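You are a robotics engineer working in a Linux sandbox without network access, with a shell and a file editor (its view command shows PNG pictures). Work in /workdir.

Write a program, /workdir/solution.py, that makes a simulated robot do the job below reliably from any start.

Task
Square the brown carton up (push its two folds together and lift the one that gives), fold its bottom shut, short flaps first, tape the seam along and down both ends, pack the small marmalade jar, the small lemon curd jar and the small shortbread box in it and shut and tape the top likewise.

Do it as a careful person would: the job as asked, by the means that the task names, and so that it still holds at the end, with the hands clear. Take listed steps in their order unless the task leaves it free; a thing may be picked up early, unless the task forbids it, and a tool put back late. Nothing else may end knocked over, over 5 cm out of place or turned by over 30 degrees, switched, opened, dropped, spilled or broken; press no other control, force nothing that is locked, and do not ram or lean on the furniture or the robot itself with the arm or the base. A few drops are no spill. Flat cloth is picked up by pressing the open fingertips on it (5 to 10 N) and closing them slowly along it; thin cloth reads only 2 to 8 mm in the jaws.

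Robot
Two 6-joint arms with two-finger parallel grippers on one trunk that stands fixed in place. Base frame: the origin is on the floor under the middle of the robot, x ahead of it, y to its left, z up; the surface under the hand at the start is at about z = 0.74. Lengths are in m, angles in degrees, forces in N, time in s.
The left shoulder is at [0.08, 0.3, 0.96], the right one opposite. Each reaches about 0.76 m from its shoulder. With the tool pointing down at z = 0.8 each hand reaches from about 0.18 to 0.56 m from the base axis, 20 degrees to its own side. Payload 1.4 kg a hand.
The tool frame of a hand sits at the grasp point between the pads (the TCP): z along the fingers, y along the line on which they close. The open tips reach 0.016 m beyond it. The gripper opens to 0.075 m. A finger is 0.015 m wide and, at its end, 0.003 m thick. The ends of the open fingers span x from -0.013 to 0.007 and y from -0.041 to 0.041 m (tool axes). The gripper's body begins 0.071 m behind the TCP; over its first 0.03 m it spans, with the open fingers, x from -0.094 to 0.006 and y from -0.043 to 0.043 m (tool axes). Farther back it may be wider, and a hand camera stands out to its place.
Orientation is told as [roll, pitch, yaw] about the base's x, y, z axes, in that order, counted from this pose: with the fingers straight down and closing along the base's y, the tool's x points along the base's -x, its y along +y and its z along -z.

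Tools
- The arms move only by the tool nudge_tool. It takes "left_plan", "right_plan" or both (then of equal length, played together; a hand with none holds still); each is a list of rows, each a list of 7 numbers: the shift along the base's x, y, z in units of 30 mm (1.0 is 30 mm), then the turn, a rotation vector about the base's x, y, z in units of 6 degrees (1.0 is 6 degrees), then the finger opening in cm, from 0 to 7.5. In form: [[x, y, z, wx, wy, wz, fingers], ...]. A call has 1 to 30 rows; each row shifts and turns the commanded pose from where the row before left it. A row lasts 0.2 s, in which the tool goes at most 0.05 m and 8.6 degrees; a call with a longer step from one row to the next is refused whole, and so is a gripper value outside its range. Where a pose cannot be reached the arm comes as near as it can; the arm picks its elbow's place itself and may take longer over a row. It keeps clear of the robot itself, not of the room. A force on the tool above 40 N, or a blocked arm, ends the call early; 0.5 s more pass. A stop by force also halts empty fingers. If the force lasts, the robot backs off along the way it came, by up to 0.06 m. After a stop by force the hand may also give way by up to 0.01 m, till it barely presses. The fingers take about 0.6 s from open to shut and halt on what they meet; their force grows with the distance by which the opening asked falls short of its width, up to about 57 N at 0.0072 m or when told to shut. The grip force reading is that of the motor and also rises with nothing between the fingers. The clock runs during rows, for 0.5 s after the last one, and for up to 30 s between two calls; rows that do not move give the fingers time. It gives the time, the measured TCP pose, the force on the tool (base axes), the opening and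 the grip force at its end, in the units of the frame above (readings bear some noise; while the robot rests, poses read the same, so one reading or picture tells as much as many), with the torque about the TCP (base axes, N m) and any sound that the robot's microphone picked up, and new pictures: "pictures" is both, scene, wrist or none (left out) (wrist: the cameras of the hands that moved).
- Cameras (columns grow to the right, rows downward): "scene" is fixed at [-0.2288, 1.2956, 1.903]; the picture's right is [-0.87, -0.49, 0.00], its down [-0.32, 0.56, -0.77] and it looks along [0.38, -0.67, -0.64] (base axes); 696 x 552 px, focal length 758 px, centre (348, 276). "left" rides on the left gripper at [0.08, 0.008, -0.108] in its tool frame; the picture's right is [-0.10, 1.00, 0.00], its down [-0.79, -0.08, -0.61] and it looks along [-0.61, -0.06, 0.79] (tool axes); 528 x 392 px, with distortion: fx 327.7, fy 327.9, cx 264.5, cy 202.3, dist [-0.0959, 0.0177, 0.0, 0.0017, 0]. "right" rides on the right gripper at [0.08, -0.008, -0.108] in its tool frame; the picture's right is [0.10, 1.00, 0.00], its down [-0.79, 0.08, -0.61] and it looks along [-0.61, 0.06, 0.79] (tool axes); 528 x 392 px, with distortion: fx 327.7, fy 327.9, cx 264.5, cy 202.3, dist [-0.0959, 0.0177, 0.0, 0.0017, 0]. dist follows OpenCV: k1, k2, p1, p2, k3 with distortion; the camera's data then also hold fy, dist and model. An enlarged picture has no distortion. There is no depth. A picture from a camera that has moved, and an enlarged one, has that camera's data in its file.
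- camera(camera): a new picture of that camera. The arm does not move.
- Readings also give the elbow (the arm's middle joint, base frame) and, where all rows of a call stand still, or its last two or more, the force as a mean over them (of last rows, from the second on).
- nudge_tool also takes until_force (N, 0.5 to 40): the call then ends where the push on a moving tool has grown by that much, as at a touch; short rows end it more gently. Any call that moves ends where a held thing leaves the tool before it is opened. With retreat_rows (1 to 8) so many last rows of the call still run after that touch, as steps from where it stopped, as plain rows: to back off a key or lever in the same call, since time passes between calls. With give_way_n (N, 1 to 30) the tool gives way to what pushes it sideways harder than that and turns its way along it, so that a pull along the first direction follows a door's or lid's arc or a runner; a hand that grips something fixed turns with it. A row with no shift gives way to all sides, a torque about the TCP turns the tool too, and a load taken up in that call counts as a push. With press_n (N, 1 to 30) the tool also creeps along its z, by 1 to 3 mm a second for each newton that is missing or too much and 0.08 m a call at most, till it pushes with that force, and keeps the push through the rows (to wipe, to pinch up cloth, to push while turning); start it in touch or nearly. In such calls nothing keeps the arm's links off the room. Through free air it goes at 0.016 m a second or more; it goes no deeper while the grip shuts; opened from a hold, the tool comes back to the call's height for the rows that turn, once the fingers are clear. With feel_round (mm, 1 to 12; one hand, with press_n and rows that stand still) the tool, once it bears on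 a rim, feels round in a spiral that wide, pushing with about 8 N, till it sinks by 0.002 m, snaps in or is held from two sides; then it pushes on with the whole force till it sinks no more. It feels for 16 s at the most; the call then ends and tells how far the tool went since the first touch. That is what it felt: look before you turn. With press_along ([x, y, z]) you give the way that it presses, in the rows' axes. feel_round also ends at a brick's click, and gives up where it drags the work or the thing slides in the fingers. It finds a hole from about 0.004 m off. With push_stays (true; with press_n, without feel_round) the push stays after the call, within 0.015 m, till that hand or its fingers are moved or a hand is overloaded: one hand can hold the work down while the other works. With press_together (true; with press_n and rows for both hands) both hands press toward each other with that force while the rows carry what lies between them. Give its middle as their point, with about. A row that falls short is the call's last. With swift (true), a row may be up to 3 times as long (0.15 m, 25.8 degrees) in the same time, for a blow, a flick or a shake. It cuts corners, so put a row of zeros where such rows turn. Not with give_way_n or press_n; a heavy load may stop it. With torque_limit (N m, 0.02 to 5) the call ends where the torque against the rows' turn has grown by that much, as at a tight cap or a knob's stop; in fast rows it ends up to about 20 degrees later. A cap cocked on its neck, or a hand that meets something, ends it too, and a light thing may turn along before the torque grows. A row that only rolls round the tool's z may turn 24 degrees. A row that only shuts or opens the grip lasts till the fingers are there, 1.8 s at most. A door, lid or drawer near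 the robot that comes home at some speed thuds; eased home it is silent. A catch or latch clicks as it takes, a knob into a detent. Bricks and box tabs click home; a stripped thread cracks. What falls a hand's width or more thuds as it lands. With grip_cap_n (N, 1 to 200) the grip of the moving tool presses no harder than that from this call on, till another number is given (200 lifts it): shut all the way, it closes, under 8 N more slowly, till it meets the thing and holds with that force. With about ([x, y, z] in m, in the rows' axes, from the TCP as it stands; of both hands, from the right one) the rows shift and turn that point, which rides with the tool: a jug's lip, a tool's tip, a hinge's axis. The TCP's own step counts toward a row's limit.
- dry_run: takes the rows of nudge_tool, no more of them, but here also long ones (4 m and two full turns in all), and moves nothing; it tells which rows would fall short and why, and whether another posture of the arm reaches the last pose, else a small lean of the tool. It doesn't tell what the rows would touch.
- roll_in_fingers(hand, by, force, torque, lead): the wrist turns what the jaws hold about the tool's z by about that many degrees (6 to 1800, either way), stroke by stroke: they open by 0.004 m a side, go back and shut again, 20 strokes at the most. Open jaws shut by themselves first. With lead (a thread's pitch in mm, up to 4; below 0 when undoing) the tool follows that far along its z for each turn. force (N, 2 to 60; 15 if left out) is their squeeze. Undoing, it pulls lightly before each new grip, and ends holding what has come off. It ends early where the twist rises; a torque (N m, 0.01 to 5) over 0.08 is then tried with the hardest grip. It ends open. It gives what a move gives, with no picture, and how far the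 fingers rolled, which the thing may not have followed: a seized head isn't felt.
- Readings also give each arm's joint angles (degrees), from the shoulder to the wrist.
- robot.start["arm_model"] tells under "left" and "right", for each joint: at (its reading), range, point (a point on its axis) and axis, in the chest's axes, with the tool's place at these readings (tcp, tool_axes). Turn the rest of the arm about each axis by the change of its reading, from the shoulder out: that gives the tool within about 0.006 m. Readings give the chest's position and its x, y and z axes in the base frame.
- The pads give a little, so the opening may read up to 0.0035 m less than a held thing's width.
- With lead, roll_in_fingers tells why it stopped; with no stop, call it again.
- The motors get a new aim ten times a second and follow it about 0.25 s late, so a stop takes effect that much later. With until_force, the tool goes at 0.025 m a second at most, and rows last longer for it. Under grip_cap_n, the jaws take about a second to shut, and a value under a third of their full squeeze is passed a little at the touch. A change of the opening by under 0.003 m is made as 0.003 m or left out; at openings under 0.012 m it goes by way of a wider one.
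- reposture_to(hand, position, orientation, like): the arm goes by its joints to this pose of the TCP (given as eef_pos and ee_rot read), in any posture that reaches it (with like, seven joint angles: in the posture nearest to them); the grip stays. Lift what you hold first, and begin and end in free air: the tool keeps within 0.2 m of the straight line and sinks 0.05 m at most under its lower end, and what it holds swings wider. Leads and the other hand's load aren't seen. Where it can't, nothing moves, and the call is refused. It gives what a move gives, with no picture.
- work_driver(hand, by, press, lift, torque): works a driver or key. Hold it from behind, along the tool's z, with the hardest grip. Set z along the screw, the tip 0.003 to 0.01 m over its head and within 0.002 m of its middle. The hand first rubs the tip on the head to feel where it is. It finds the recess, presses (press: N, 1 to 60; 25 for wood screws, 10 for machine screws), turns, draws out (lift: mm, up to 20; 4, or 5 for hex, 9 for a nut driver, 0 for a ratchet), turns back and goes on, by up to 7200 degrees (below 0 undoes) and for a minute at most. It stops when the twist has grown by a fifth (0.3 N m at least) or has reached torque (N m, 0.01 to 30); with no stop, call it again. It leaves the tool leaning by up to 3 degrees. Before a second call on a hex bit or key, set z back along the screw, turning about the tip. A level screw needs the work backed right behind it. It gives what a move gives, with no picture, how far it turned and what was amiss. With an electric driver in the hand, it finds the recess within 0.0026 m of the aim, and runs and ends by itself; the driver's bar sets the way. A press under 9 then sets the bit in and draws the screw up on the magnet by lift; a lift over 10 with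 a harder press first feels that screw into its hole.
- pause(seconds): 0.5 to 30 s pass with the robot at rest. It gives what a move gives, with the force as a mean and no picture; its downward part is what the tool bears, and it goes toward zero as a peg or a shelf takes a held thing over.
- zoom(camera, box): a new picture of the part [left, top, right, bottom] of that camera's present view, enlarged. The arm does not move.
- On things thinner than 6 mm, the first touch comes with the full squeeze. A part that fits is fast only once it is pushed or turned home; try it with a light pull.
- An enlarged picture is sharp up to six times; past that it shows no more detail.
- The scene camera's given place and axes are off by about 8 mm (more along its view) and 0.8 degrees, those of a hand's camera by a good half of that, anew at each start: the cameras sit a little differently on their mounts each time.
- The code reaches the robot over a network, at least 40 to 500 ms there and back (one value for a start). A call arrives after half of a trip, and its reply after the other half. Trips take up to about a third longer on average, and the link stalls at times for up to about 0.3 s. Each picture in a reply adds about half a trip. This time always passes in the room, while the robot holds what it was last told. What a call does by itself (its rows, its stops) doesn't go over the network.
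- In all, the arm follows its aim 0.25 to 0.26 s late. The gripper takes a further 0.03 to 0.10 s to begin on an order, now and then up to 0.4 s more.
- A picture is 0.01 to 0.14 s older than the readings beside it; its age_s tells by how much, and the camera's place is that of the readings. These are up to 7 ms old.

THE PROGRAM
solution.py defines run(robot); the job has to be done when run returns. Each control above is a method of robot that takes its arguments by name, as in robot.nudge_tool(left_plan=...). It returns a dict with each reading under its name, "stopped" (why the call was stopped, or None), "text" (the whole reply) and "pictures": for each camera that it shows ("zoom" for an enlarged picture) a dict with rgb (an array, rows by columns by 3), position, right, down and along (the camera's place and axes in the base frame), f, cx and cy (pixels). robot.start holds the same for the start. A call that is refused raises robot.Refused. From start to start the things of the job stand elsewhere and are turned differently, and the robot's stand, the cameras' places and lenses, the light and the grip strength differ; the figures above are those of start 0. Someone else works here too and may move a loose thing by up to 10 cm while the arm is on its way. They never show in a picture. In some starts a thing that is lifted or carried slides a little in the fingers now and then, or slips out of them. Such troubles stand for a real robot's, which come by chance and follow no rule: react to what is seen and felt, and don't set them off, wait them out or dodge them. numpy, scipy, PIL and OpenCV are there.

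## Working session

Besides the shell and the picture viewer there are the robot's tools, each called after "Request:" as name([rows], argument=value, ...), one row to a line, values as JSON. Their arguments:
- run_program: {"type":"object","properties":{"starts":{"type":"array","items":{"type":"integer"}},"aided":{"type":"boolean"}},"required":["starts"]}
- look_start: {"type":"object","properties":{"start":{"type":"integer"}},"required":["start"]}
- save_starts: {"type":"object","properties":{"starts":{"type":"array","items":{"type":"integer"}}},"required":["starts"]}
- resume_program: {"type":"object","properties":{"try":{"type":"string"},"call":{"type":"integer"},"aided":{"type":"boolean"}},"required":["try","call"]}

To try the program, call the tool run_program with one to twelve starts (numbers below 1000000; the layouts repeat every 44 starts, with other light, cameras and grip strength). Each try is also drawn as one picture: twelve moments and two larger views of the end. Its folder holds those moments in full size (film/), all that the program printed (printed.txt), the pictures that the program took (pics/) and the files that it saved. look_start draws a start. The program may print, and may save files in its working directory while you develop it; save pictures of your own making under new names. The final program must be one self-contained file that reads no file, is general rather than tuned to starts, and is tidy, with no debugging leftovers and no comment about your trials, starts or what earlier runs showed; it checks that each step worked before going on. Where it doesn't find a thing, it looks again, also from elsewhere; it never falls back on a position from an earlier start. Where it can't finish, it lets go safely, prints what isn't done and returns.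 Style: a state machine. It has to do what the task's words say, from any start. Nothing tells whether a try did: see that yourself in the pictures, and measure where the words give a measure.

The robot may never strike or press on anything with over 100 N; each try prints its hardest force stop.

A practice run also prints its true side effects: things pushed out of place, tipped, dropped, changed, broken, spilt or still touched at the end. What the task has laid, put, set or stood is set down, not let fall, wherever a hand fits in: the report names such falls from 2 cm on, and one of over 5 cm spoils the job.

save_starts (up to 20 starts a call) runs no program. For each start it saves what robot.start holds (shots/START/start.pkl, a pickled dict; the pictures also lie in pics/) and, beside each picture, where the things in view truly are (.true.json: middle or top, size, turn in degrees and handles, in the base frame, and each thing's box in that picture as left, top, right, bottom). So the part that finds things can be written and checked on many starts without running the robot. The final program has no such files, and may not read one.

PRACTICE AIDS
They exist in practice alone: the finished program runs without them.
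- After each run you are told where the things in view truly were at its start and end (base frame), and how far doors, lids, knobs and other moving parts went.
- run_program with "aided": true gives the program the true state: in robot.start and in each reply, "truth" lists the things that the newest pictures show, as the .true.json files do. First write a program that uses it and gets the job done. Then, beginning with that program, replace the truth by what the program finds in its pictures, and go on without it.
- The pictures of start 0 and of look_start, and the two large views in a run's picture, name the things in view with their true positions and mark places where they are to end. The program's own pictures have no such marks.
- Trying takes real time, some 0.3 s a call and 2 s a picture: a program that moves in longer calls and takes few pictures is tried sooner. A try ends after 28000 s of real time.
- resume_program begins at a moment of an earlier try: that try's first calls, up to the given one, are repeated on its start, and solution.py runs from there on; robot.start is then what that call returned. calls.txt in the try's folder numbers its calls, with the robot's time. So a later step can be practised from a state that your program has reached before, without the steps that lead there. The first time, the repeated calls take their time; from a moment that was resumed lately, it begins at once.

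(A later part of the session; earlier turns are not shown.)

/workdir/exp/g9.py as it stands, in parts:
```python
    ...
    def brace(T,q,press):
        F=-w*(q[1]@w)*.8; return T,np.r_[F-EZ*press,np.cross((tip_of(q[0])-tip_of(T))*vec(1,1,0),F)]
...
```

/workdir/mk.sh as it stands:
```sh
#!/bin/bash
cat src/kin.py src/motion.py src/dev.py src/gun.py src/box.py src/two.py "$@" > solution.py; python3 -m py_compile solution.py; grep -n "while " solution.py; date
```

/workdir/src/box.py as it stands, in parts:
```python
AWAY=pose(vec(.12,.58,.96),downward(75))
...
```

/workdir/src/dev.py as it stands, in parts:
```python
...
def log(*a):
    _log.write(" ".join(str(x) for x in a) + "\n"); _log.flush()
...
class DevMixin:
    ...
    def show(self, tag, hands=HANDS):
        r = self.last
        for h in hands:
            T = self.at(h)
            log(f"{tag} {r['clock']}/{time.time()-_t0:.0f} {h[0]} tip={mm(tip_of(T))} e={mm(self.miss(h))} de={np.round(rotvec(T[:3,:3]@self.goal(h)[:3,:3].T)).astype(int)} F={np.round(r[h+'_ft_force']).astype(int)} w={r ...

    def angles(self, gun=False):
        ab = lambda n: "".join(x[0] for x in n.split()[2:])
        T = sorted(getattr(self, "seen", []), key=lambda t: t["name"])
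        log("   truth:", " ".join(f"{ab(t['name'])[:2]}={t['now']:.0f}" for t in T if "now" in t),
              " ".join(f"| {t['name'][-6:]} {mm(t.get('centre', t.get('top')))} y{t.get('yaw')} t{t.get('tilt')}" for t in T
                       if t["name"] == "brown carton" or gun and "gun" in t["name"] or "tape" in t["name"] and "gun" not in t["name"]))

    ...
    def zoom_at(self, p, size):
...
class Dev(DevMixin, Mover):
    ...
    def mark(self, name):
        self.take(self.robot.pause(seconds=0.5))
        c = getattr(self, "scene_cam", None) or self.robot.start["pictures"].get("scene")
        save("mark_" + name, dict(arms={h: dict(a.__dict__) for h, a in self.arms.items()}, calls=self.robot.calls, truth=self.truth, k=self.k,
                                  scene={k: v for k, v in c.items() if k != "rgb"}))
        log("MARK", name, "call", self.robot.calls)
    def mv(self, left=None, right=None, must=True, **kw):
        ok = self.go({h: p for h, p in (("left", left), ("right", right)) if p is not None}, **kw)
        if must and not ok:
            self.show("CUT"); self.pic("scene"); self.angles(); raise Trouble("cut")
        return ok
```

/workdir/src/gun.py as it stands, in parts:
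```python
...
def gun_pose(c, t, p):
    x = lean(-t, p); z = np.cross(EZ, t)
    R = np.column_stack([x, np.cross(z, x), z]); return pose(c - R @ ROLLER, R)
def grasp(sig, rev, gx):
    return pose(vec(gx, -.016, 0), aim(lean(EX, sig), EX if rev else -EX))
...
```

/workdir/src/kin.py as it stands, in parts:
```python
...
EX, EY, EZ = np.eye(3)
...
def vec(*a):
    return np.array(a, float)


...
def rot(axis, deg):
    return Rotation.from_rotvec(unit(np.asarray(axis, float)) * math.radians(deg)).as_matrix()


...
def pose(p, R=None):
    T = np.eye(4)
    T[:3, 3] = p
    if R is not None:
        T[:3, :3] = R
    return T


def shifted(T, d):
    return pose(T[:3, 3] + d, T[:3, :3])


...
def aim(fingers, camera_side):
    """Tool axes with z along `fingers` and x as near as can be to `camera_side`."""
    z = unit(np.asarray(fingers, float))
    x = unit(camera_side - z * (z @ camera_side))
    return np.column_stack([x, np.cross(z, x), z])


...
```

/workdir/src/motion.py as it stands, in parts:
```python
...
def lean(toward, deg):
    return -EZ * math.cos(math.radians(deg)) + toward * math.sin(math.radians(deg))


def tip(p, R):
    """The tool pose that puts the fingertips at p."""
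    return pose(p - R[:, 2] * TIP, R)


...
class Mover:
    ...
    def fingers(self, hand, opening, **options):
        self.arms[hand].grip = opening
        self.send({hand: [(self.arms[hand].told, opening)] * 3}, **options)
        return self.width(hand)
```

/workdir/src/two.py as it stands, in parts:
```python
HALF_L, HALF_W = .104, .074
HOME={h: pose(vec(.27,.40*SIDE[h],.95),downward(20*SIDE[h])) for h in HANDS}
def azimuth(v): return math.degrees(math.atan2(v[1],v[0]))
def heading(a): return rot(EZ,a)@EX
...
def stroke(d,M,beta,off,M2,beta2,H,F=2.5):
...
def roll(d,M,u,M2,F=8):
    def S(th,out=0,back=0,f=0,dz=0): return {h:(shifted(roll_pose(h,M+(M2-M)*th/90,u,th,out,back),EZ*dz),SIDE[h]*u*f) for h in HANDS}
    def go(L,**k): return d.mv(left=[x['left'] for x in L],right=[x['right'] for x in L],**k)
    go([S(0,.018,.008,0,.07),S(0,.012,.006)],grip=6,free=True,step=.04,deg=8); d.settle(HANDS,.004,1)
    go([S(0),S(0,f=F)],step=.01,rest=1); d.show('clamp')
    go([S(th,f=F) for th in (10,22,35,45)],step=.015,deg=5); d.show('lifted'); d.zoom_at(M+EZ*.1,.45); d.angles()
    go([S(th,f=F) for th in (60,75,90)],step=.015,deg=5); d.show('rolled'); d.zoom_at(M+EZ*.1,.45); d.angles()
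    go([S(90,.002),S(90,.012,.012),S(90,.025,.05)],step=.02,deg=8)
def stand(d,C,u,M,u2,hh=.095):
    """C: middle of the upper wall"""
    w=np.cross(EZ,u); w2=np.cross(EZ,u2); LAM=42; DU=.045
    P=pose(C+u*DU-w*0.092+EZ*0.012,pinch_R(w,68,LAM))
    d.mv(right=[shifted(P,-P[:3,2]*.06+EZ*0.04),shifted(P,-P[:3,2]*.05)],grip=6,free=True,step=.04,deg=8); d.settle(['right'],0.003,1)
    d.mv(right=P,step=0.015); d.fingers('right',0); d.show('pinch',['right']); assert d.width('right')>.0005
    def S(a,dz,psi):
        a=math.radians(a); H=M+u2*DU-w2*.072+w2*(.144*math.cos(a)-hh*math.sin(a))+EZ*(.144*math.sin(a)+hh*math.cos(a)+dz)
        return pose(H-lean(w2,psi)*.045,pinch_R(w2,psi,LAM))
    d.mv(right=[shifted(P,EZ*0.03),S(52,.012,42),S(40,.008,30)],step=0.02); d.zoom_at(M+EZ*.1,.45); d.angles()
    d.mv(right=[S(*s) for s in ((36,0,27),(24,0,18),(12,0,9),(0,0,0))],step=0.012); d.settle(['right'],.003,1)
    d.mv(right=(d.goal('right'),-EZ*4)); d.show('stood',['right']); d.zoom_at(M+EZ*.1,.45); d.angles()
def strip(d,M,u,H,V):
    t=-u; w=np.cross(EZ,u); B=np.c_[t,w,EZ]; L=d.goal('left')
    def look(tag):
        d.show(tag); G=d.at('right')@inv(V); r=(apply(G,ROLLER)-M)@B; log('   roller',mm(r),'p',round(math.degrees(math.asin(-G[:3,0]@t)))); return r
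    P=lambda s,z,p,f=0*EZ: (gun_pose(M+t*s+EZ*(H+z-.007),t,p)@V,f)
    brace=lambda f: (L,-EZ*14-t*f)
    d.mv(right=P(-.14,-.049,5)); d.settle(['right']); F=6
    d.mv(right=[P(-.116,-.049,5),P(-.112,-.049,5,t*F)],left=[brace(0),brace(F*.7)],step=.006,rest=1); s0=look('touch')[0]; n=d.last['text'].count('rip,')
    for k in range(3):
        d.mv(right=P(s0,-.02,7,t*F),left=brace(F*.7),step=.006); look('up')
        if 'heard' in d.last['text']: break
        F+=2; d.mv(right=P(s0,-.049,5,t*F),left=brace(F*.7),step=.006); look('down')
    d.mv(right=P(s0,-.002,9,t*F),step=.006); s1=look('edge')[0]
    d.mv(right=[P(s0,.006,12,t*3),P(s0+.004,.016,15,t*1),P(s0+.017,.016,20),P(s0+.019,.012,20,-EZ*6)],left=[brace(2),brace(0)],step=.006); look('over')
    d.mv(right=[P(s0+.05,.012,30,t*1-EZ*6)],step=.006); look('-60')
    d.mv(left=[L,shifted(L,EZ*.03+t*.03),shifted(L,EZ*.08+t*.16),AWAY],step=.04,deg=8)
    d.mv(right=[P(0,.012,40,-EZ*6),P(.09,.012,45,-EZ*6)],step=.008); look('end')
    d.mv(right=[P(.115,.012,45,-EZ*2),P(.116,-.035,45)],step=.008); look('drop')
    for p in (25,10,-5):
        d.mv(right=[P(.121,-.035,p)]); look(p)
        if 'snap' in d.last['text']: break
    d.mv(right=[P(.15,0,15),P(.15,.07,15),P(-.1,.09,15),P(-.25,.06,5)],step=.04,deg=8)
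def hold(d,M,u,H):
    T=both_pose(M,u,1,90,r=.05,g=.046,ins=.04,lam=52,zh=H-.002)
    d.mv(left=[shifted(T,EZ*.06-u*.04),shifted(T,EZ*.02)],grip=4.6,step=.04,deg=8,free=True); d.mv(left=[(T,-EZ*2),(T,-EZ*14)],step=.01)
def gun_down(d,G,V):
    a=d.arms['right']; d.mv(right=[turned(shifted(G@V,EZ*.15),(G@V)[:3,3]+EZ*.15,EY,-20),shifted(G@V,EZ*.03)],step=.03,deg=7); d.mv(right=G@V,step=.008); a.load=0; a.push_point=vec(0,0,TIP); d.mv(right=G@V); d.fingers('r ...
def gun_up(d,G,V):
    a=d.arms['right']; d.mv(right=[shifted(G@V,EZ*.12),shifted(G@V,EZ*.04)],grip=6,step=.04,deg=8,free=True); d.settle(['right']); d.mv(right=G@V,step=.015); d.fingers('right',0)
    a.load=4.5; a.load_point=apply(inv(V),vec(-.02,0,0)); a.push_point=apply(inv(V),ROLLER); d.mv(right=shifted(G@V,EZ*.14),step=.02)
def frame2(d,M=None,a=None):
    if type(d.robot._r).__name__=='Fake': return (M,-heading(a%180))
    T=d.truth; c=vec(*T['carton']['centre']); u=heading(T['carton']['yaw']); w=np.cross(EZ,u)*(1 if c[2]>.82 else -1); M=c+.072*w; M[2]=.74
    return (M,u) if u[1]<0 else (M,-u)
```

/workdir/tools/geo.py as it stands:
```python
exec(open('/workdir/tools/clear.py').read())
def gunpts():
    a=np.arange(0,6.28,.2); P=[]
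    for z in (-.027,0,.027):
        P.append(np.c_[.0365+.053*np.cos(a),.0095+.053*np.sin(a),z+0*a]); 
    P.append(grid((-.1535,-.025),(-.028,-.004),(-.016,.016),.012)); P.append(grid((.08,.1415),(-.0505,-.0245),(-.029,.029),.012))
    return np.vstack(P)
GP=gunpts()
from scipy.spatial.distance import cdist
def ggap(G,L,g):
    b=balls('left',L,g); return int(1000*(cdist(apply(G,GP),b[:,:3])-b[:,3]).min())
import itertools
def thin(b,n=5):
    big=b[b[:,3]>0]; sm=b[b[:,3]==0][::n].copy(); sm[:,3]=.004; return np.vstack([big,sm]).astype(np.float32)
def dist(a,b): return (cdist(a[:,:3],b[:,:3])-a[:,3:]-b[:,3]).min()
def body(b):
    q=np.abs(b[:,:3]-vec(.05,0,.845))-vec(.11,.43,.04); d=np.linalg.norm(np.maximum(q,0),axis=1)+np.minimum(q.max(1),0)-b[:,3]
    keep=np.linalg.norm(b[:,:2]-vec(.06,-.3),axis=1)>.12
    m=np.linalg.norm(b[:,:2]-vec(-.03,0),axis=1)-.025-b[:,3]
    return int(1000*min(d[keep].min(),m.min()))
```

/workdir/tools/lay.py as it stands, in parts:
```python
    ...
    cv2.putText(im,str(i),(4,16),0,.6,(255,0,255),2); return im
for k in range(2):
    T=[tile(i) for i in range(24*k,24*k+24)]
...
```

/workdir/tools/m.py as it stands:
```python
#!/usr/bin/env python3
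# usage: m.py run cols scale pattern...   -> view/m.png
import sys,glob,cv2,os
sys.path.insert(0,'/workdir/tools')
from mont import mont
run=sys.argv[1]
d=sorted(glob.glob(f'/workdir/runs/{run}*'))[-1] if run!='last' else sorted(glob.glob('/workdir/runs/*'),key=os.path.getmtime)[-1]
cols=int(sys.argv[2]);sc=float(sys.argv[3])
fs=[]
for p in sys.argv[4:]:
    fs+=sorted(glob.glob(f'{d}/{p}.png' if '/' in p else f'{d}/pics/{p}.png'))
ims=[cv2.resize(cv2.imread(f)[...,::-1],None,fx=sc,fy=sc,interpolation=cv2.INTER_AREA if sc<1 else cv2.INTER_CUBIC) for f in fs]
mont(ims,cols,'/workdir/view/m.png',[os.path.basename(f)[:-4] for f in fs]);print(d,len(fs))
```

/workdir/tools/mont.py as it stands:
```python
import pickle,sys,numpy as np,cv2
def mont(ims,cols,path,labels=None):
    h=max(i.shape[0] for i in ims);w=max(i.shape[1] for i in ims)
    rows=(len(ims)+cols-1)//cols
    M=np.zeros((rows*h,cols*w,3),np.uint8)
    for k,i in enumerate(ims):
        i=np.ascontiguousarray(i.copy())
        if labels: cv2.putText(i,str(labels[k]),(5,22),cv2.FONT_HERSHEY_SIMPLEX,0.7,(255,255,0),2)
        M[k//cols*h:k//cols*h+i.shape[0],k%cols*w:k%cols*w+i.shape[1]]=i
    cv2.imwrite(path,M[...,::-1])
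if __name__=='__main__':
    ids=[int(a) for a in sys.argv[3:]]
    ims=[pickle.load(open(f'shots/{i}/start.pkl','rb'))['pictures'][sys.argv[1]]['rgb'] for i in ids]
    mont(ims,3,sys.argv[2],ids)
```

Request:
resume_program(try="056_start17", call=179, aided=true)

```text
start 17: the program crashed; ended at 334 s after 20 calls; force stops 0; side effects: none; picture: runs/062_start17/film.png
truly, at the start (base frame, m): brown carton middle [0.421, 0.073, 0.742], turned -95.0 degrees; small marmalade jar middle [0.397, 0.376, 0.771], turned 36.0 degrees; brown carton inside top [0.382, 0.076, 0.813], turned -95.0 degrees; small lemon curd jar middle [0.524, 0.442, 0.771], turned 104.0 degrees; small shortbread box middle [0.574, -0.13, 0.76], turned 68.0 degrees; brown carton back bottom flap middle [0.329, -0.06, 0.751], turned to 0.0 degrees (shut 90.0, open 0.0); brown carton left bottom flap middle [0.346, 0.109, 0.748], turned to 0.0 degrees (shut 90.0, open 0.0); brown carton back wall middle [0.41, -0.067, 0.751], turned to 178.0 degrees (shut 90.0, open 0.0); brown carton front bottom flap middle [0.34, 0.079, 0.742], turned to 0.0 degrees (shut 90.0, open 0.0); brown carton left wall middle [0.424, 0.103, 0.748], turned to 2.0 degrees (shut 90.0, open 0.0); brown carton back top flap middle [0.491, -0.073, 0.751], turned to 0.0 degrees (shut 90.0, open 0.0); brown carton left top flap middle [0.501, 0.097, 0.748], turned to 0.0 degrees (shut 90.0, open 0.0); brown carton front top flap middle [0.502, 0.066, 0.742], turned to 0.0 degrees (shut 90.0, open 0.0); red tape gun middle [0.532, -0.289, 0.769], turned 3.0 degrees
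truly, at the end (base frame, m): brown carton middle [0.464, 0.014, 0.742], turned 93.0 degrees; small marmalade jar middle [0.397, 0.376, 0.771], turned 36.0 degrees; small lemon curd jar middle [0.524, 0.442, 0.771], turned 104.0 degrees; small shortbread box middle [0.574, -0.13, 0.76], turned 68.0 degrees; brown carton back top flap middle [0.382, 0.013, 0.885], turned to 1.0 degrees (shut 90.0, open 0.0); brown carton left top flap middle [0.392, -0.09, 0.814], turned to 0.0 degrees (shut 90.0, open 0.0); brown carton back wall middle [0.463, 0.018, 0.885], turned to 91.7 degrees (shut 90.0, open 0.0); brown carton back bottom flap middle [0.509, 0.021, 0.85], turned to 89.9 degrees (shut 90.0, open 0.0); brown carton front top flap middle [0.382, 0.01, 0.743], turned to 1.3 degrees (shut 90.0, open 0.0); brown carton right top flap middle [0.38, 0.113, 0.813], turned to -0.0 degrees (shut 90.0, open 0.0); brown carton front bottom flap middle [0.509, 0.017, 0.777], turned to 90.1 degrees (shut 90.0, open 0.0); brown carton right wall middle [0.458, 0.118, 0.814], turned to 88.3 degrees (shut 90.0, open 0.0); brown carton right bottom flap middle [0.501, 0.085, 0.814], turned to 89.8 degrees (shut 90.0, open 0.0); red tape gun middle [0.356, -0.404, 0.769], turned 179.0 degrees
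truly, parts that move: brown carton back bottom flap turns from 90 (shut) to 0 (open) degrees: 0 at the start, 0 to 90 on the way, 89.9 at the end; brown carton left bottom flap turns from 90 (shut) to 0 (open) degrees: 0 at the start, 0 to 0 on the way, 0 at the end; brown carton back wall turns from 90 (shut) to 0 (open) degrees: 178 at the start, 91.7 to 178 on the way, 91.7 at the end; brown carton front bottom flap turns from 90 (shut) to 0 (open) degrees: 0 at the start, 0 to 90.2 on the way, 90.1 at the end; brown carton left wall turns from 90 (shut) to 0 (open) degrees: 2 at the start, 2 to 2 on the way, 2 at the end; brown carton back top flap turns from 90 (shut) to 0 (open) degrees: 0 at the start, -0.2 to 1 on the way, 1 at the end; brown carton left top flap turns from 90 (shut) to 0 (open) degrees: 0 at the start, 0 to 0 on the way, 0 at the end; brown carton front top flap turns from 90 (shut) to 0 (open) degrees: 0 at the start, 0 to 1.3 on the way, 1.3 at the end
Traceback (most recent call last):
  File "solution.py", line 594, in run
    stand(d,C,u,vec(.37,0,.74),heading(-85)); d.mark('upright')
    ~~~~~^^^^^^^^^^^^^^^^^^^^^^^^^^^^^^^^^^^
  File "solution.py", line 545, in stand
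    d.mv(right=P,step=0.015); d.fingers('right',0); d.show('pinch',['right']); assert d.width('right')>.0005
                                                                                      ^^^^^^^^^^^^^^^^^^^^^^
AssertionError
```

```bash
cd /workdir && ./L | cut -c1-150; python3 tools/m.py last 3 0.65 '*_zoom'
```

```text
clamp 302.8/12 l tip=[404  65 860] e=[ 4  2 -4] de=[0 0 1] F=[12  2  0] w=59.8
clamp 302.8/12 r tip=[ 366 -135  868] e=[ 7 -1  4] de=[ 0 -2  0] F=[-7 -7  0] w=59.8
turned 304.3/17 l tip=[417 102 865] e=[-7  6  1] de=[ 1  1 -1] F=[-10   3  -1] w=59.8
turned 304.3/17 r tip=[347 -91 871] e=[12  1  7] de=[ 0 -3  0] F=[8 0 1] w=59.8
   truth: bb=90 bt=-0 bw=92 fb=90 ft=0 lt=0 rb=90 rt=-0 rw=88 | carton [460   2 856] y96.0 t90 | pe gun [ 356 -404  769] y179.0 t0
clamp 312.6/33 l tip=[330  70 862] e=[ 5 -2  5] de=[-1 -1  1] F=[-6 14  1] w=60.2
clamp 312.6/33 r tip=[346 -94 859] e=[3 0 2] de=[ 1  0 -1] F=[ -6 -12   1] w=60.2
lifted 314.9/38 l tip=[378  78 921] e=[ 2 -1  2] de=[ 0 -1  0] F=[-9  7 -2] w=59.8
lifted 314.9/38 r tip=[391 -84 916] e=[-3  4 -3] de=[0 0 1] F=[-9 -6 -2] w=60.2
   truth: bb=90 bt=-0 bw=92 fb=90 ft=1 lt=0 rb=90 rt=-0 rw=88 | carton [461   1 819] y95.0 t37
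rolled 317.7/46 l tip=[435  84 868] e=[-1 -2 -1] de=[ 0  0 -1] F=[-10   5   0] w=59.8
rolled 317.7/46 r tip=[450 -76 869] e=[-4  4  0] de=[ 0 -1  1] F=[-10  -6   0] w=60.2
   truth: bb=90 bt=-0 bw=92 fb=90 ft=1 lt=0 rb=90 rt=-0 rw=88 | carton [442   0 745] y95.0 t2
   truth: bb=90 bt=-0 bw=92 fb=90 ft=1 lt=0 rb=90 rt=-0 rw=88 | carton [442  -4 742] y95.0 t0 | pe gun [ 356 -404  769] y179.0 t0
MARK side call 195
[0.442 0.    0.885]
pinch 333.9/74 r tip=[370 -37 917] e=[ 5  5 25] de=[ 4 -4  0] F=[-1 -5  2] w=0.0
/workdir/runs/062_start17 4
```

View /workdir/view/m.png

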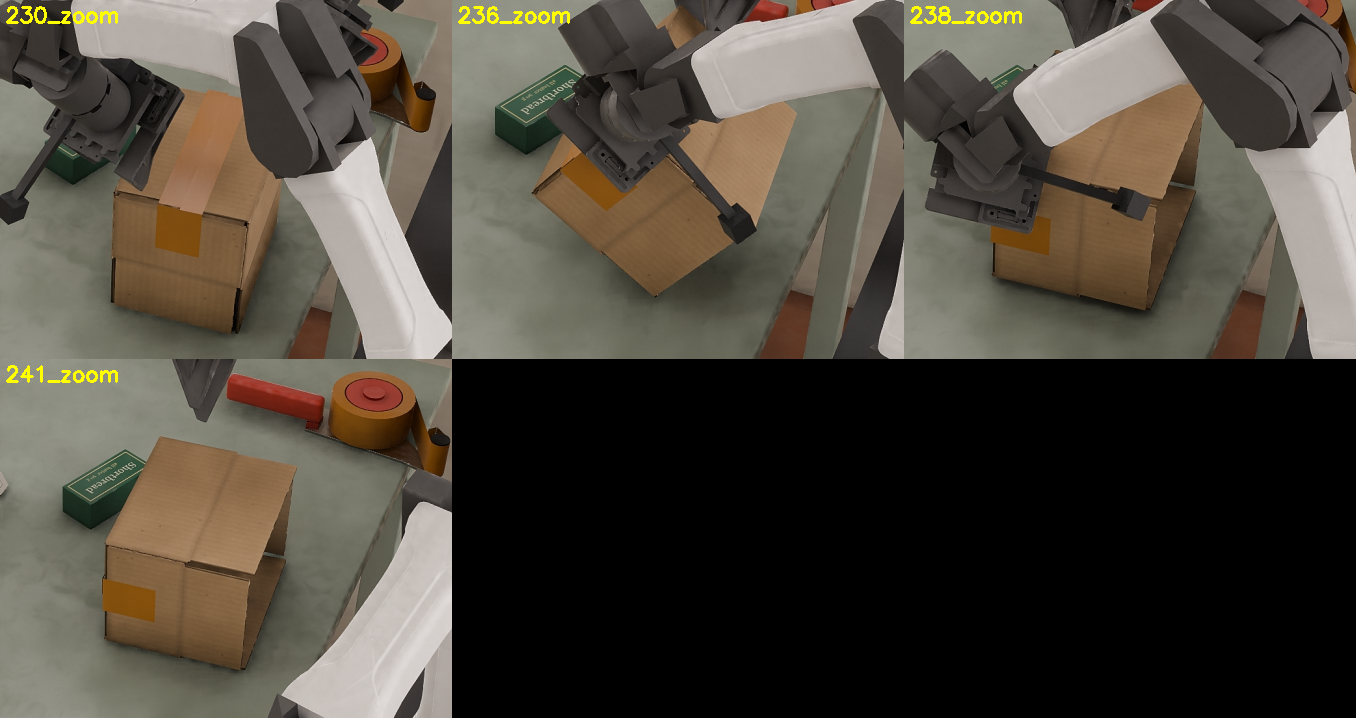

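```bash
cd /workdir && python3 - <<'E'
s=open('src/two.py').read()
s=s.replace("brace=lambda f: (L,-EZ*14-t*f)","brace=lambda f: (L,-EZ*24)").replace("d.mv(left=[(T,-EZ*2),(T,-EZ*14)],step=.01)","d.mv(left=[(T,-EZ*2),(T,-EZ*24)],step=.01)")
s=s.replace("""d.mv(right=[P(-.116,-.049,5),P(-.112,-.049,5,t*F)],left=[brace(0),brace(F*.7)],step=.006,rest=1); s0=look('touch')[0]; n=d.last['text'].count('rip,')""",
"""d.mv(right=[P(-.116,-.049,5),P(-.112,-.049,5,t*F)],step=.006,rest=1); s0=look('touch')[0]; s0=min(s0,-.106)""")
s=s.replace("d.mv(right=P(s0,-.02,7,t*F),left=brace(F*.7),step=.006); look('up')","d.mv(right=P(s0,-.02,7,t*F),step=.006); look('up')").replace("F+=2; d.mv(right=P(s0,-.049,5,t*F),left=brace(F*.7),step=.006); look('down')","F+=1.5; d.mv(right=P(s0,-.049,5,t*F),step=.006); look('down')")
s=s.replace("s1=look('edge')[0]","s0=look('edge')[0]").replace(",left=[brace(2),brace(0)],step=.006); look('over')",",step=.006); look('over')").replace("for k in range(3):","for k in range(2):")
s=s.replace("LAM=42; DU=.045","LAM=25; DU=.03")
s=s.replace("d.mv(right=[shifted(P,-P[:3,2]*.06+EZ*0.04),shifted(P,-P[:3,2]*.05)],grip=6,free=True,step=.04,deg=8)","d.mv(right=[shifted(P,-w*.06+EZ*0.04),shifted(P,-w*.05-EZ*.01)],grip=6,free=True,step=.04,deg=8)")
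s=s.replace("d.mv(right=P,step=0.015); d.fingers('right',0)","d.mv(right=[shifted(P,-EZ*.01),(P,0*EZ,3)],step=0.015); d.fingers('right',0)")
open('src/two.py','w').write(s)
E
cat > exp/s5.py <<'E'
def run(robot):
    d=Dev(robot,('056','round')); H=.164; M,u=frame2(d,vec(.38,-.036,.74),107); real=type(robot).__name__!='Fake'; G=pose(vec(.356,-.404,.769),rot(EZ,179))
    def look(): d.zoom_at(M+EZ*.12,.5); d.angles(1)
    V=grasp(0,1,-.045); d.k['V']=V
    gun_up(d,G,V); hold(d,M,u,H); t=-u
    d.mv(right=gun_pose(M-t*.22+EZ*(H+.04),t,5)@V,step=.035,deg=7); d.mark('near')
    strip(d,M,u,H,V); look(); gun_down(d,G,V); d.mv(left=AWAY,right=HOME['right'],step=.045,deg=8); look(); d.mark('two'); M,u=frame2(d,M,107)
    a=azimuth(-u); stroke(d,M,a-45,9.6,vec(.38,0,.74),43,H); look(); M,u=frame2(d,vec(.38,0,.74),90); w=np.cross(EZ,u)
    M2=vec(.41,0,.74); roll(d,M,u,M2); d.mv(left=AWAY,step=.045,deg=8); look(); d.mark('side'); C=M2+w*.036+EZ*.146
    if real:
        C=max((vec(*d.truth[n]['centre']) for n in ('carton','carton back wall')),key=lambda c:c[2]); log(C); assert C[2]>.87 and d.truth['carton']['tilt']%180<5
        u=heading(d.truth['carton']['yaw']); u=u if u[1]<0 else -u
    stand(d,C,u,vec(.37,0,.74),heading(-85)); d.mark('upright')
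E
./mk.sh exp/s5.py && python3 tools/fake.py
```

```text
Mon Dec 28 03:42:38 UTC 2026
t=46 {'r': 33} gap 22 body 107 z 179 strip:566 run:592 
t=50 {'l': 28} gap -10 body 49 z 68 strip:567 run:592 
end t 125
```

Request:
resume_program(try="056_start17", call=179, aided=true)

```text
start 17: the program crashed; ended at 314 s after 10 calls; force stops 0; side effects: gr carton back bottom is still touched; gr tape gun is still touched; picture: runs/063_start17/film.png
truly, at the start (base frame, m): brown carton middle [0.421, 0.073, 0.742], turned -95.0 degrees; small marmalade jar middle [0.397, 0.376, 0.771], turned 36.0 degrees; brown carton inside top [0.382, 0.076, 0.813], turned -95.0 degrees; small lemon curd jar middle [0.524, 0.442, 0.771], turned 104.0 degrees; small shortbread box middle [0.574, -0.13, 0.76], turned 68.0 degrees; brown carton back bottom flap middle [0.329, -0.06, 0.751], turned to 0.0 degrees (shut 90.0, open 0.0); brown carton left bottom flap middle [0.346, 0.109, 0.748], turned to 0.0 degrees (shut 90.0, open 0.0); brown carton back wall middle [0.41, -0.067, 0.751], turned to 178.0 degrees (shut 90.0, open 0.0); brown carton front bottom flap middle [0.34, 0.079, 0.742], turned to 0.0 degrees (shut 90.0, open 0.0); brown carton left wall middle [0.424, 0.103, 0.748], turned to 2.0 degrees (shut 90.0, open 0.0); brown carton back top flap middle [0.491, -0.073, 0.751], turned to 0.0 degrees (shut 90.0, open 0.0); brown carton left top flap middle [0.501, 0.097, 0.748], turned to 0.0 degrees (shut 90.0, open 0.0); brown carton front top flap middle [0.502, 0.066, 0.742], turned to 0.0 degrees (shut 90.0, open 0.0); red tape gun middle [0.532, -0.289, 0.769], turned 3.0 degrees
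truly, at the end (base frame, m): brown carton middle [0.449, -0.015, 0.856], turned 107.0 degrees; small marmalade jar middle [0.397, 0.376, 0.771], turned 36.0 degrees; small lemon curd jar middle [0.524, 0.442, 0.771], turned 104.0 degrees; small shortbread box middle [0.574, -0.13, 0.76], turned 68.0 degrees; brown carton right bottom flap middle [0.36, 0.029, 0.898], turned to 89.8 degrees (shut 90.0, open 0.0); brown carton right wall middle [0.351, 0.063, 0.856], turned to 88.3 degrees (shut 90.0, open 0.0); brown carton back bottom flap middle [0.345, -0.043, 0.902], turned to 90.0 degrees (shut 90.0, open 0.0); brown carton front bottom flap middle [0.415, -0.026, 0.902], turned to 90.2 degrees (shut 90.0, open 0.0); red tape gun middle [0.355, -0.41, 0.905], turned 177.0 degrees; brown carton back wall middle [0.311, -0.053, 0.856], turned to 91.7 degrees (shut 90.0, open 0.0); brown carton right top flap middle [0.351, 0.063, 0.779], turned to -0.0 degrees (shut 90.0, open 0.0); brown carton back top flap middle [0.311, -0.053, 0.775], turned to -0.2 degrees (shut 90.0, open 0.0); brown carton front top flap middle [0.449, -0.015, 0.775], turned to 0.4 degrees (shut 90.0, open 0.0); brown carton left top flap middle [0.409, -0.132, 0.779], turned to 0.0 degrees (shut 90.0, open 0.0); carton leaflet middle [0.8, 0.104, 0.873], turned -92.0 degrees
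truly, parts that move: brown carton back bottom flap turns from 90 (shut) to 0 (open) degrees: 0 at the start, 0 to 90 on the way, 90 at the end; brown carton left bottom flap turns from 90 (shut) to 0 (open) degrees: 0 at the start, 0 to 0 on the way, 0 at the end; brown carton back wall turns from 90 (shut) to 0 (open) degrees: 178 at the start, 91.7 to 178 on the way, 91.7 at the end; brown carton front bottom flap turns from 90 (shut) to 0 (open) degrees: 0 at the start, 0 to 90.2 on the way, 90.2 at the end; brown carton left wall turns from 90 (shut) to 0 (open) degrees: 2 at the start, 2 to 2 on the way, 2 at the end; brown carton back top flap turns from 90 (shut) to 0 (open) degrees: 0 at the start, -0.2 to 0 on the way, -0.2 at the end; brown carton left top flap turns from 90 (shut) to 0 (open) degrees: 0 at the start, 0 to 0 on the way, 0 at the end; brown carton front top flap turns from 90 (shut) to 0 (open) degrees: 0 at the start, 0 to 0.4 on the way, 0.4 at the end
Traceback (most recent call last):
  File "solution.py", line 590, in run
    gun_up(d,G,V); hold(d,M,u,H); t=-u
                   ~~~~^^^^^^^^^
  File "solution.py", line 576, in hold
    d.mv(left=[shifted(T,EZ*.06-u*.04),shifted(T,EZ*.02)],grip=4.6,step=.04,deg=8,free=True); d.mv(left=[(T,-EZ*2),(T,-EZ*24)],step=.01)
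                                                                                              ~~~~^^^^^^^^^^^^^^^^^^^^^^^^^^^^^^^^^^^^^^
  File "solution.py", line 418, in mv
    self.show("CUT"); self.pic("scene"); self.angles(); raise Trouble("cut")
                                                        ^^^^^^^^^^^^^^^^^^^^
<run_path>.Trouble: cut
```

```bash
cd /workdir && ./L | grep -v ' l tip=\[118' | cut -c1-150; python3 tools/m.py last 4 0.5 '*_zoom'
```

```text
   >> 314.1 stopped in row 10 (left hand): the arm was blocked (hand on something outside); the commanded pose is now the measured one ['stopped in ro
CUT 314.1/32 l tip=[359  23 902] e=[0 0 0] de=[0 0 0] F=[-1  0  3] w=45.6
CUT 314.1/32 r tip=[ 412 -392  890] e=[11 -4 -3] de=[ 0 -2 -1] F=[ 0  1 -2] w=21.8
   truth: bb=90 bt=-0 bw=92 fb=90 ft=0 lt=0 rb=90 rt=-0 rw=88 | carton [449 -15 856] y107.0 t90
Traceback (most recent call last):
  File "/workdir/tools/m.py", line 13, in <module>
    mont(ims,cols,'/workdir/view/m.png',[os.path.basename(f)[:-4] for f in fs]);print(d,len(fs))
    ~~~~^^^^^^^^^^^^^^^^^^^^^^^^^^^^^^^^^^^^^^^^^^^^^^^^^^^^^^^^^^^^^^^^^^^^^^^
  File "/workdir/tools/mont.py", line 3, in mont
    h=max(i.shape[0] for i in ims);w=max(i.shape[1] for i in ims)
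ValueError: max() iterable argument is empty
```

View /workdir/view/m.png

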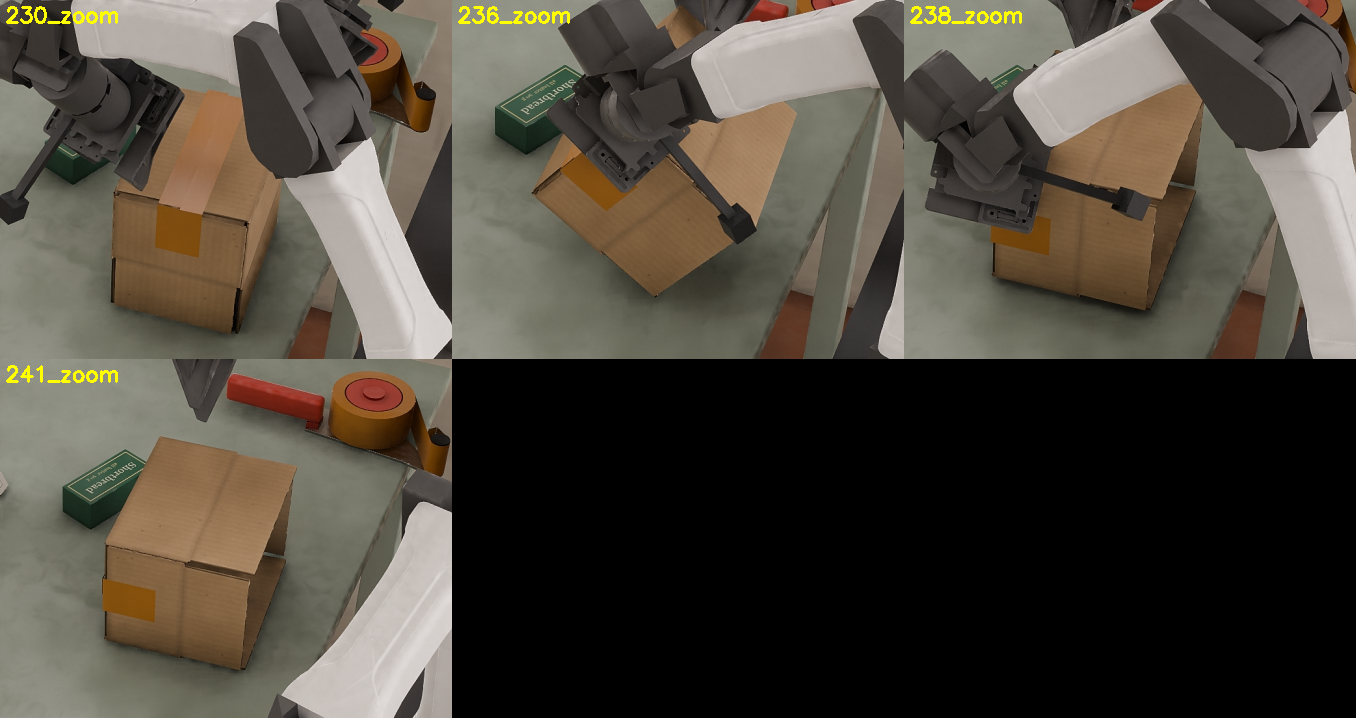

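```bash
cd /workdir && python3 - <<'E'
s=open('src/two.py').read()
s=s.replace("d.mv(left=[(T,-EZ*2),(T,-EZ*24)],step=.01)","d.mv(left=[(T,-EZ*2),(T,-EZ*16)],step=.01)")
s=s.replace("d.mv(left=[L,shifted(L,EZ*.03+t*.03)","d.mv(left=[L,shifted(L,EZ*.02+t*.03)")
s+='''def backstop(d,M,u,H):
    T=tip(M-u*(HALF_L+.003)+EZ*(H-.04),aim(lean(u,57),-u))
    d.mv(left=[shifted(T,EZ*.08-u*.04),shifted(T,-u*.02)],grip=7,step=.04,deg=8,free=True); d.mv(left=T,step=.01)
'''
open('src/two.py','w').write(s)
s=open('exp/s5.py').read()
s=s.replace("    gun_up(d,G,V); hold(d,M,u,H); t=-u\n","""    for lam,g,sg in ((52,4.6,1),(52,7.4,-1),(25,7.4,1)):
        T=tip(M-u*.05+EZ*(H+.002),aim(lean(u,lam),-u)); d.mv(left=[shifted(T,EZ*.04),shifted(T,EZ*.02)],grip=g,step=.04,deg=8,free=True); d.mv(left=[(T,-EZ*2),(T,-EZ*12)],step=.01); d.show('press',['left'])
        d.mv(left=(shifted(T,u*.02*sg),-EZ*12+u*4*sg),step=.006); d.show(f'drag{lam},{g}',['left']); d.mv(left=shifted(T,u*.02*sg+EZ*.03)); look(); M,u=frame2(d,M,107)
    gun_up(d,G,V); backstop(d,M,u,H); t=-u
""")
open('exp/s5.py','w').write(s)
E
./mk.sh exp/s5.py && python3 tools/fake.py
```

```text
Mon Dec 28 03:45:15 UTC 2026
end t 141
```

Request:
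resume_program(try="056_start17", call=179, aided=true)

```text
start 17: the program crashed; ended at 409 s after 59 calls; force stops 0; side effects: gr carton right is still touched; gr carton back is still touched; gr carton left is still touched; picture: runs/064_start17/film.png
truly, at the start (base frame, m): brown carton middle [0.421, 0.073, 0.742], turned -95.0 degrees; small marmalade jar middle [0.397, 0.376, 0.771], turned 36.0 degrees; brown carton inside top [0.382, 0.076, 0.813], turned -95.0 degrees; small lemon curd jar middle [0.524, 0.442, 0.771], turned 104.0 degrees; small shortbread box middle [0.574, -0.13, 0.76], turned 68.0 degrees; brown carton back bottom flap middle [0.329, -0.06, 0.751], turned to 0.0 degrees (shut 90.0, open 0.0); brown carton left bottom flap middle [0.346, 0.109, 0.748], turned to 0.0 degrees (shut 90.0, open 0.0); brown carton back wall middle [0.41, -0.067, 0.751], turned to 178.0 degrees (shut 90.0, open 0.0); brown carton front bottom flap middle [0.34, 0.079, 0.742], turned to 0.0 degrees (shut 90.0, open 0.0); brown carton left wall middle [0.424, 0.103, 0.748], turned to 2.0 degrees (shut 90.0, open 0.0); brown carton back top flap middle [0.491, -0.073, 0.751], turned to 0.0 degrees (shut 90.0, open 0.0); brown carton left top flap middle [0.501, 0.097, 0.748], turned to 0.0 degrees (shut 90.0, open 0.0); brown carton front top flap middle [0.502, 0.066, 0.742], turned to 0.0 degrees (shut 90.0, open 0.0); red tape gun middle [0.532, -0.289, 0.769], turned 3.0 degrees
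truly, at the end (base frame, m): brown carton middle [0.475, -0.012, 0.849], turned 92.0 degrees; small marmalade jar middle [0.397, 0.376, 0.771], turned 36.0 degrees; small lemon curd jar middle [0.524, 0.442, 0.771], turned 104.0 degrees; small shortbread box middle [0.574, -0.13, 0.76], turned 68.0 degrees; brown carton left wall middle [0.411, -0.114, 0.875], turned to 88.3 degrees (shut 90.0, open 0.0); brown carton right wall middle [0.405, 0.09, 0.875], turned to 88.3 degrees (shut 90.0, open 0.0); brown carton right bottom flap middle [0.42, 0.055, 0.914], turned to 89.7 degrees (shut 90.0, open 0.0); brown carton left bottom flap middle [0.425, -0.078, 0.914], turned to 89.7 degrees (shut 90.0, open 0.0); brown carton back wall middle [0.341, -0.012, 0.9], turned to 91.7 degrees (shut 90.0, open 0.0); brown carton back bottom flap middle [0.39, -0.01, 0.93], turned to 89.6 degrees (shut 90.0, open 0.0); brown carton left top flap middle [0.383, -0.114, 0.802], turned to 0.0 degrees (shut 90.0, open 0.0); brown carton right top flap middle [0.377, 0.089, 0.802], turned to 0.3 degrees (shut 90.0, open 0.0); brown carton back top flap middle [0.312, -0.013, 0.824], turned to 0.5 degrees (shut 90.0, open 0.0); brown carton front bottom flap middle [0.458, -0.012, 0.905], turned to 90.0 degrees (shut 90.0, open 0.0); brown carton front top flap middle [0.446, -0.013, 0.773], turned to 0.6 degrees (shut 90.0, open 0.0); red tape gun middle [0.357, -0.412, 0.769], turned 179.0 degrees
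truly, parts that move: brown carton back bottom flap turns from 90 (shut) to 0 (open) degrees: 0 at the start, 0 to 90 on the way, 89.6 at the end; brown carton left bottom flap turns from 90 (shut) to 0 (open) degrees: 0 at the start, 0 to 89.7 on the way, 89.7 at the end; brown carton back wall turns from 90 (shut) to 0 (open) degrees: 178 at the start, 91.7 to 178 on the way, 91.7 at the end; brown carton front bottom flap turns from 90 (shut) to 0 (open) degrees: 0 at the start, 0 to 90.2 on the way, 90 at the end; brown carton left wall turns from 90 (shut) to 0 (open) degrees: 2 at the start, 2 to 88.3 on the way, 88.3 at the end; brown carton back top flap turns from 90 (shut) to 0 (open) degrees: 0 at the start, -0.2 to 1 on the way, 0.5 at the end; brown carton left top flap turns from 90 (shut) to 0 (open) degrees: 0 at the start, 0 to 0 on the way, 0 at the end; brown carton front top flap turns from 90 (shut) to 0 (open) degrees: 0 at the start, 0 to 0.6 on the way, 0.6 at the end
Traceback (most recent call last):
  File "solution.py", line 600, in run
    M2=vec(.41,0,.74); roll(d,M,u,M2); d.mv(left=AWAY,step=.045,deg=8); look(); d.mark('side'); C=M2+w*.036+EZ*.146
                       ~~~~^^^^^^^^^^
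  File "solution.py", line 537, in roll
    go([S(th,f=F) for th in (10,22,35,45)],step=.015,deg=5); d.show('lifted'); d.zoom_at(M+EZ*.1,.45); d.angles()
    ~~^^^^^^^^^^^^^^^^^^^^^^^^^^^^^^^^^^^^^^^^^^^^^^^^^^^^^
  File "solution.py", line 534, in go
    def go(L,**k): return d.mv(left=[x['left'] for x in L],right=[x['right'] for x in L],**k)
                          ~~~~^^^^^^^^^^^^^^^^^^^^^^^^^^^^^^^^^^^^^^^^^^^^^^^^^^^^^^^^^^^^^^^
  File "solution.py", line 418, in mv
    self.show("CUT"); self.pic("scene"); self.angles(); raise Trouble("cut")
                                                        ^^^^^^^^^^^^^^^^^^^^
<run_path>.Trouble: cut
```

```bash
cd /workdir && ./L | grep -v ' l tip=\[118' | sed 's/truth:.*| carton/| carton/' | cut -c1-150; python3 tools/m.py last 4 0.5 '*_zoom'
```

```text
press 302.6/9 l tip=[361  13 900] e=[-4  1 -6] de=[ 0  0 -2] F=[ 0  0 15] w=45.6
drag52,4.6 304.1/12 l tip=[368 -14 901] e=[-3 -6 -5] de=[ 0  1 -1] F=[-4  4  8] w=45.6
   | carton [449 -15 856] y107.0 t90 | pe gun [ 356 -404  769] y179.0 t0
press 309.0/21 l tip=[360  13 900] e=[-5  2 -6] de=[ 0  1 -1] F=[ 0 -1 14] w=73.4
drag52,7.4 310.5/24 l tip=[353  44 898] e=[-7 13 -8] de=[2 2 0] F=[ 3 -4 13] w=73.4
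   | carton [449 -16 856] y107.0 t90 | pe gun [ 356 -404  769] y179.0 t0
press 316.2/35 l tip=[360  16 899] e=[-5  5 -7] de=[2 1 1] F=[ 2  0 14] w=73.4
drag25,7.4 317.6/38 l tip=[362   5 899] e=[-9 13 -7] de=[4 2 0] F=[-7  9  9] w=73.4
   | carton [451 -25 856] y107.0 t90 | pe gun [ 356 -404  769] y179.0 t0
MARK near call 205
touch 344.4/92 l tip=[357  55 866] e=[ 6 -1  2] de=[ 0 -1  1] F=[-5  7  3] w=69.4
touch 344.4/92 r tip=[ 435 -166 1044] e=[0 0 7] de=[ 1 -1  0] F=[ -3 -10  -6] w=21.8
   roller [-111    3  115] p 5
   >> 346.4 None ['heard: rip']
up 346.4/98 l tip=[355  58 863] e=[ 5  2 -1] de=[1 0 1] F=[-4  5  2] w=69.4
up 346.4/98 r tip=[ 434 -157 1074] e=[1 1 8] de=[ 1 -1  1] F=[  4  -7 -12] w=21.8
   roller [-109    6  145] p 7
edge 347.9/102 l tip=[355  59 861] e=[ 4  3 -3] de=[1 0 1] F=[-4  6  2] w=69.4
edge 347.9/102 r tip=[ 433 -150 1100] e=[ 2  2 16] de=[ 2 -2  1] F=[  3  -7 -10] w=21.8
   roller [-106   11  170] p 8
over 351.6/113 l tip=[358  58 864] e=[7 1 0] de=[ 1 -1  1] F=[-5  4  2] w=69.4
over 351.6/113 r tip=[ 414 -107 1068] e=[  1 -13 -28] de=[-5  3 -2] F=[ 2 -3  0] w=21.8
   roller [-110  -19  145] p 23
-60 354.7/121 l tip=[357  58 862] e=[ 6  2 -2] de=[ 1 -1  1] F=[-4  5  2] w=69.4
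-60 354.7/121 r tip=[ 400  -66 1051] e=[  4 -32 -37] de=[-9  4 -6] F=[ -2 -15  -4] w=21.8
   roller [-107  -32  145] p 37
end 366.9/148 l tip=[124 580 947] e=[4 0 3] de=[0 0 1] F=[-1 -8 -4] w=69.4
end 366.9/148 r tip=[ 341  145 1051] e=[  1  -2 -14] de=[ 3  2 -1] F=[ -1 -12  -5] w=21.8
   roller [ 98  -3 148] p 41
drop 369.5/155 l tip=[124 580 947] e=[4 0 3] de=[0 0 1] F=[-2 -8 -4] w=69.4
drop 369.5/155 r tip=[ 332  168 1036] e=[ 0 -5 18] de=[ 4  0 -1] F=[2 0 0] w=21.8
   roller [122   2 133] p 41
   >> 371.2 None ['heard: snap']
25 371.2/159 l tip=[124 580 947] e=[4 0 3] de=[0 0 1] F=[-2 -8 -3] w=69.4
25 371.2/159 r tip=[ 348  119 1046] e=[ 0 -1  1] de=[1 0 0] F=[ 2 10 -6] w=21.8
   roller [122   1 122] p 24
   | carton [361 219 856] y115.0 t90 | pe gun [ 469 -329 1099] y-93.0 t88
   | carton [361 219 856] y115.0 t90 | pe gun [ 357 -412  769] y179.0 t0
MARK two call 228
clamp 395.5/201 l tip=[306 290 861] e=[ 2  2 -3] de=[1 1 3] F=[5 6 0] w=59.5
clamp 395.5/201 r tip=[291  90 869] e=[4 1 5] de=[ 1 -1  0] F=[ -5 -11  -1] w=59.8
turned 398.8/208 l tip=[421  97 866] e=[-8  3  2] de=[1 2 0] F=[-12   5  -2] w=59.8
turned 398.8/208 r tip=[340 -93 867] e=[10 -3  3] de=[ 0 -2 -1] F=[ 6  2 -1] w=59.8
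   | carton [459  -4 856] y92.0 t90 | pe gun [ 357 -412  769] y179.0 t0
clamp 406.7/222 l tip=[340  68 868] e=[11 -7 11] de=[-2 -3  1] F=[-7 16  2] w=60.2
clamp 406.7/222 r tip=[351 -95 863] e=[16 -3  6] de=[ 1 -3 -2] F=[ -4 -14   2] w=60.5
   >> 408.9 stopped in row 4 (right hand): the held thing left the tool; the commanded pose is now the measured one ['stopped in row 4 (right hand): t
CUT 408.9/227 l tip=[355  75 903] e=[0 0 0] de=[0 0 0] F=[0 0 0] w=59.8
CUT 408.9/227 r tip=[361 -92 898] e=[0 0 0] de=[0 0 0] F=[ 0 -1  0] w=59.8
   | carton [475 -12 849] y92.0 t69
/workdir/runs/064_start17 6
```

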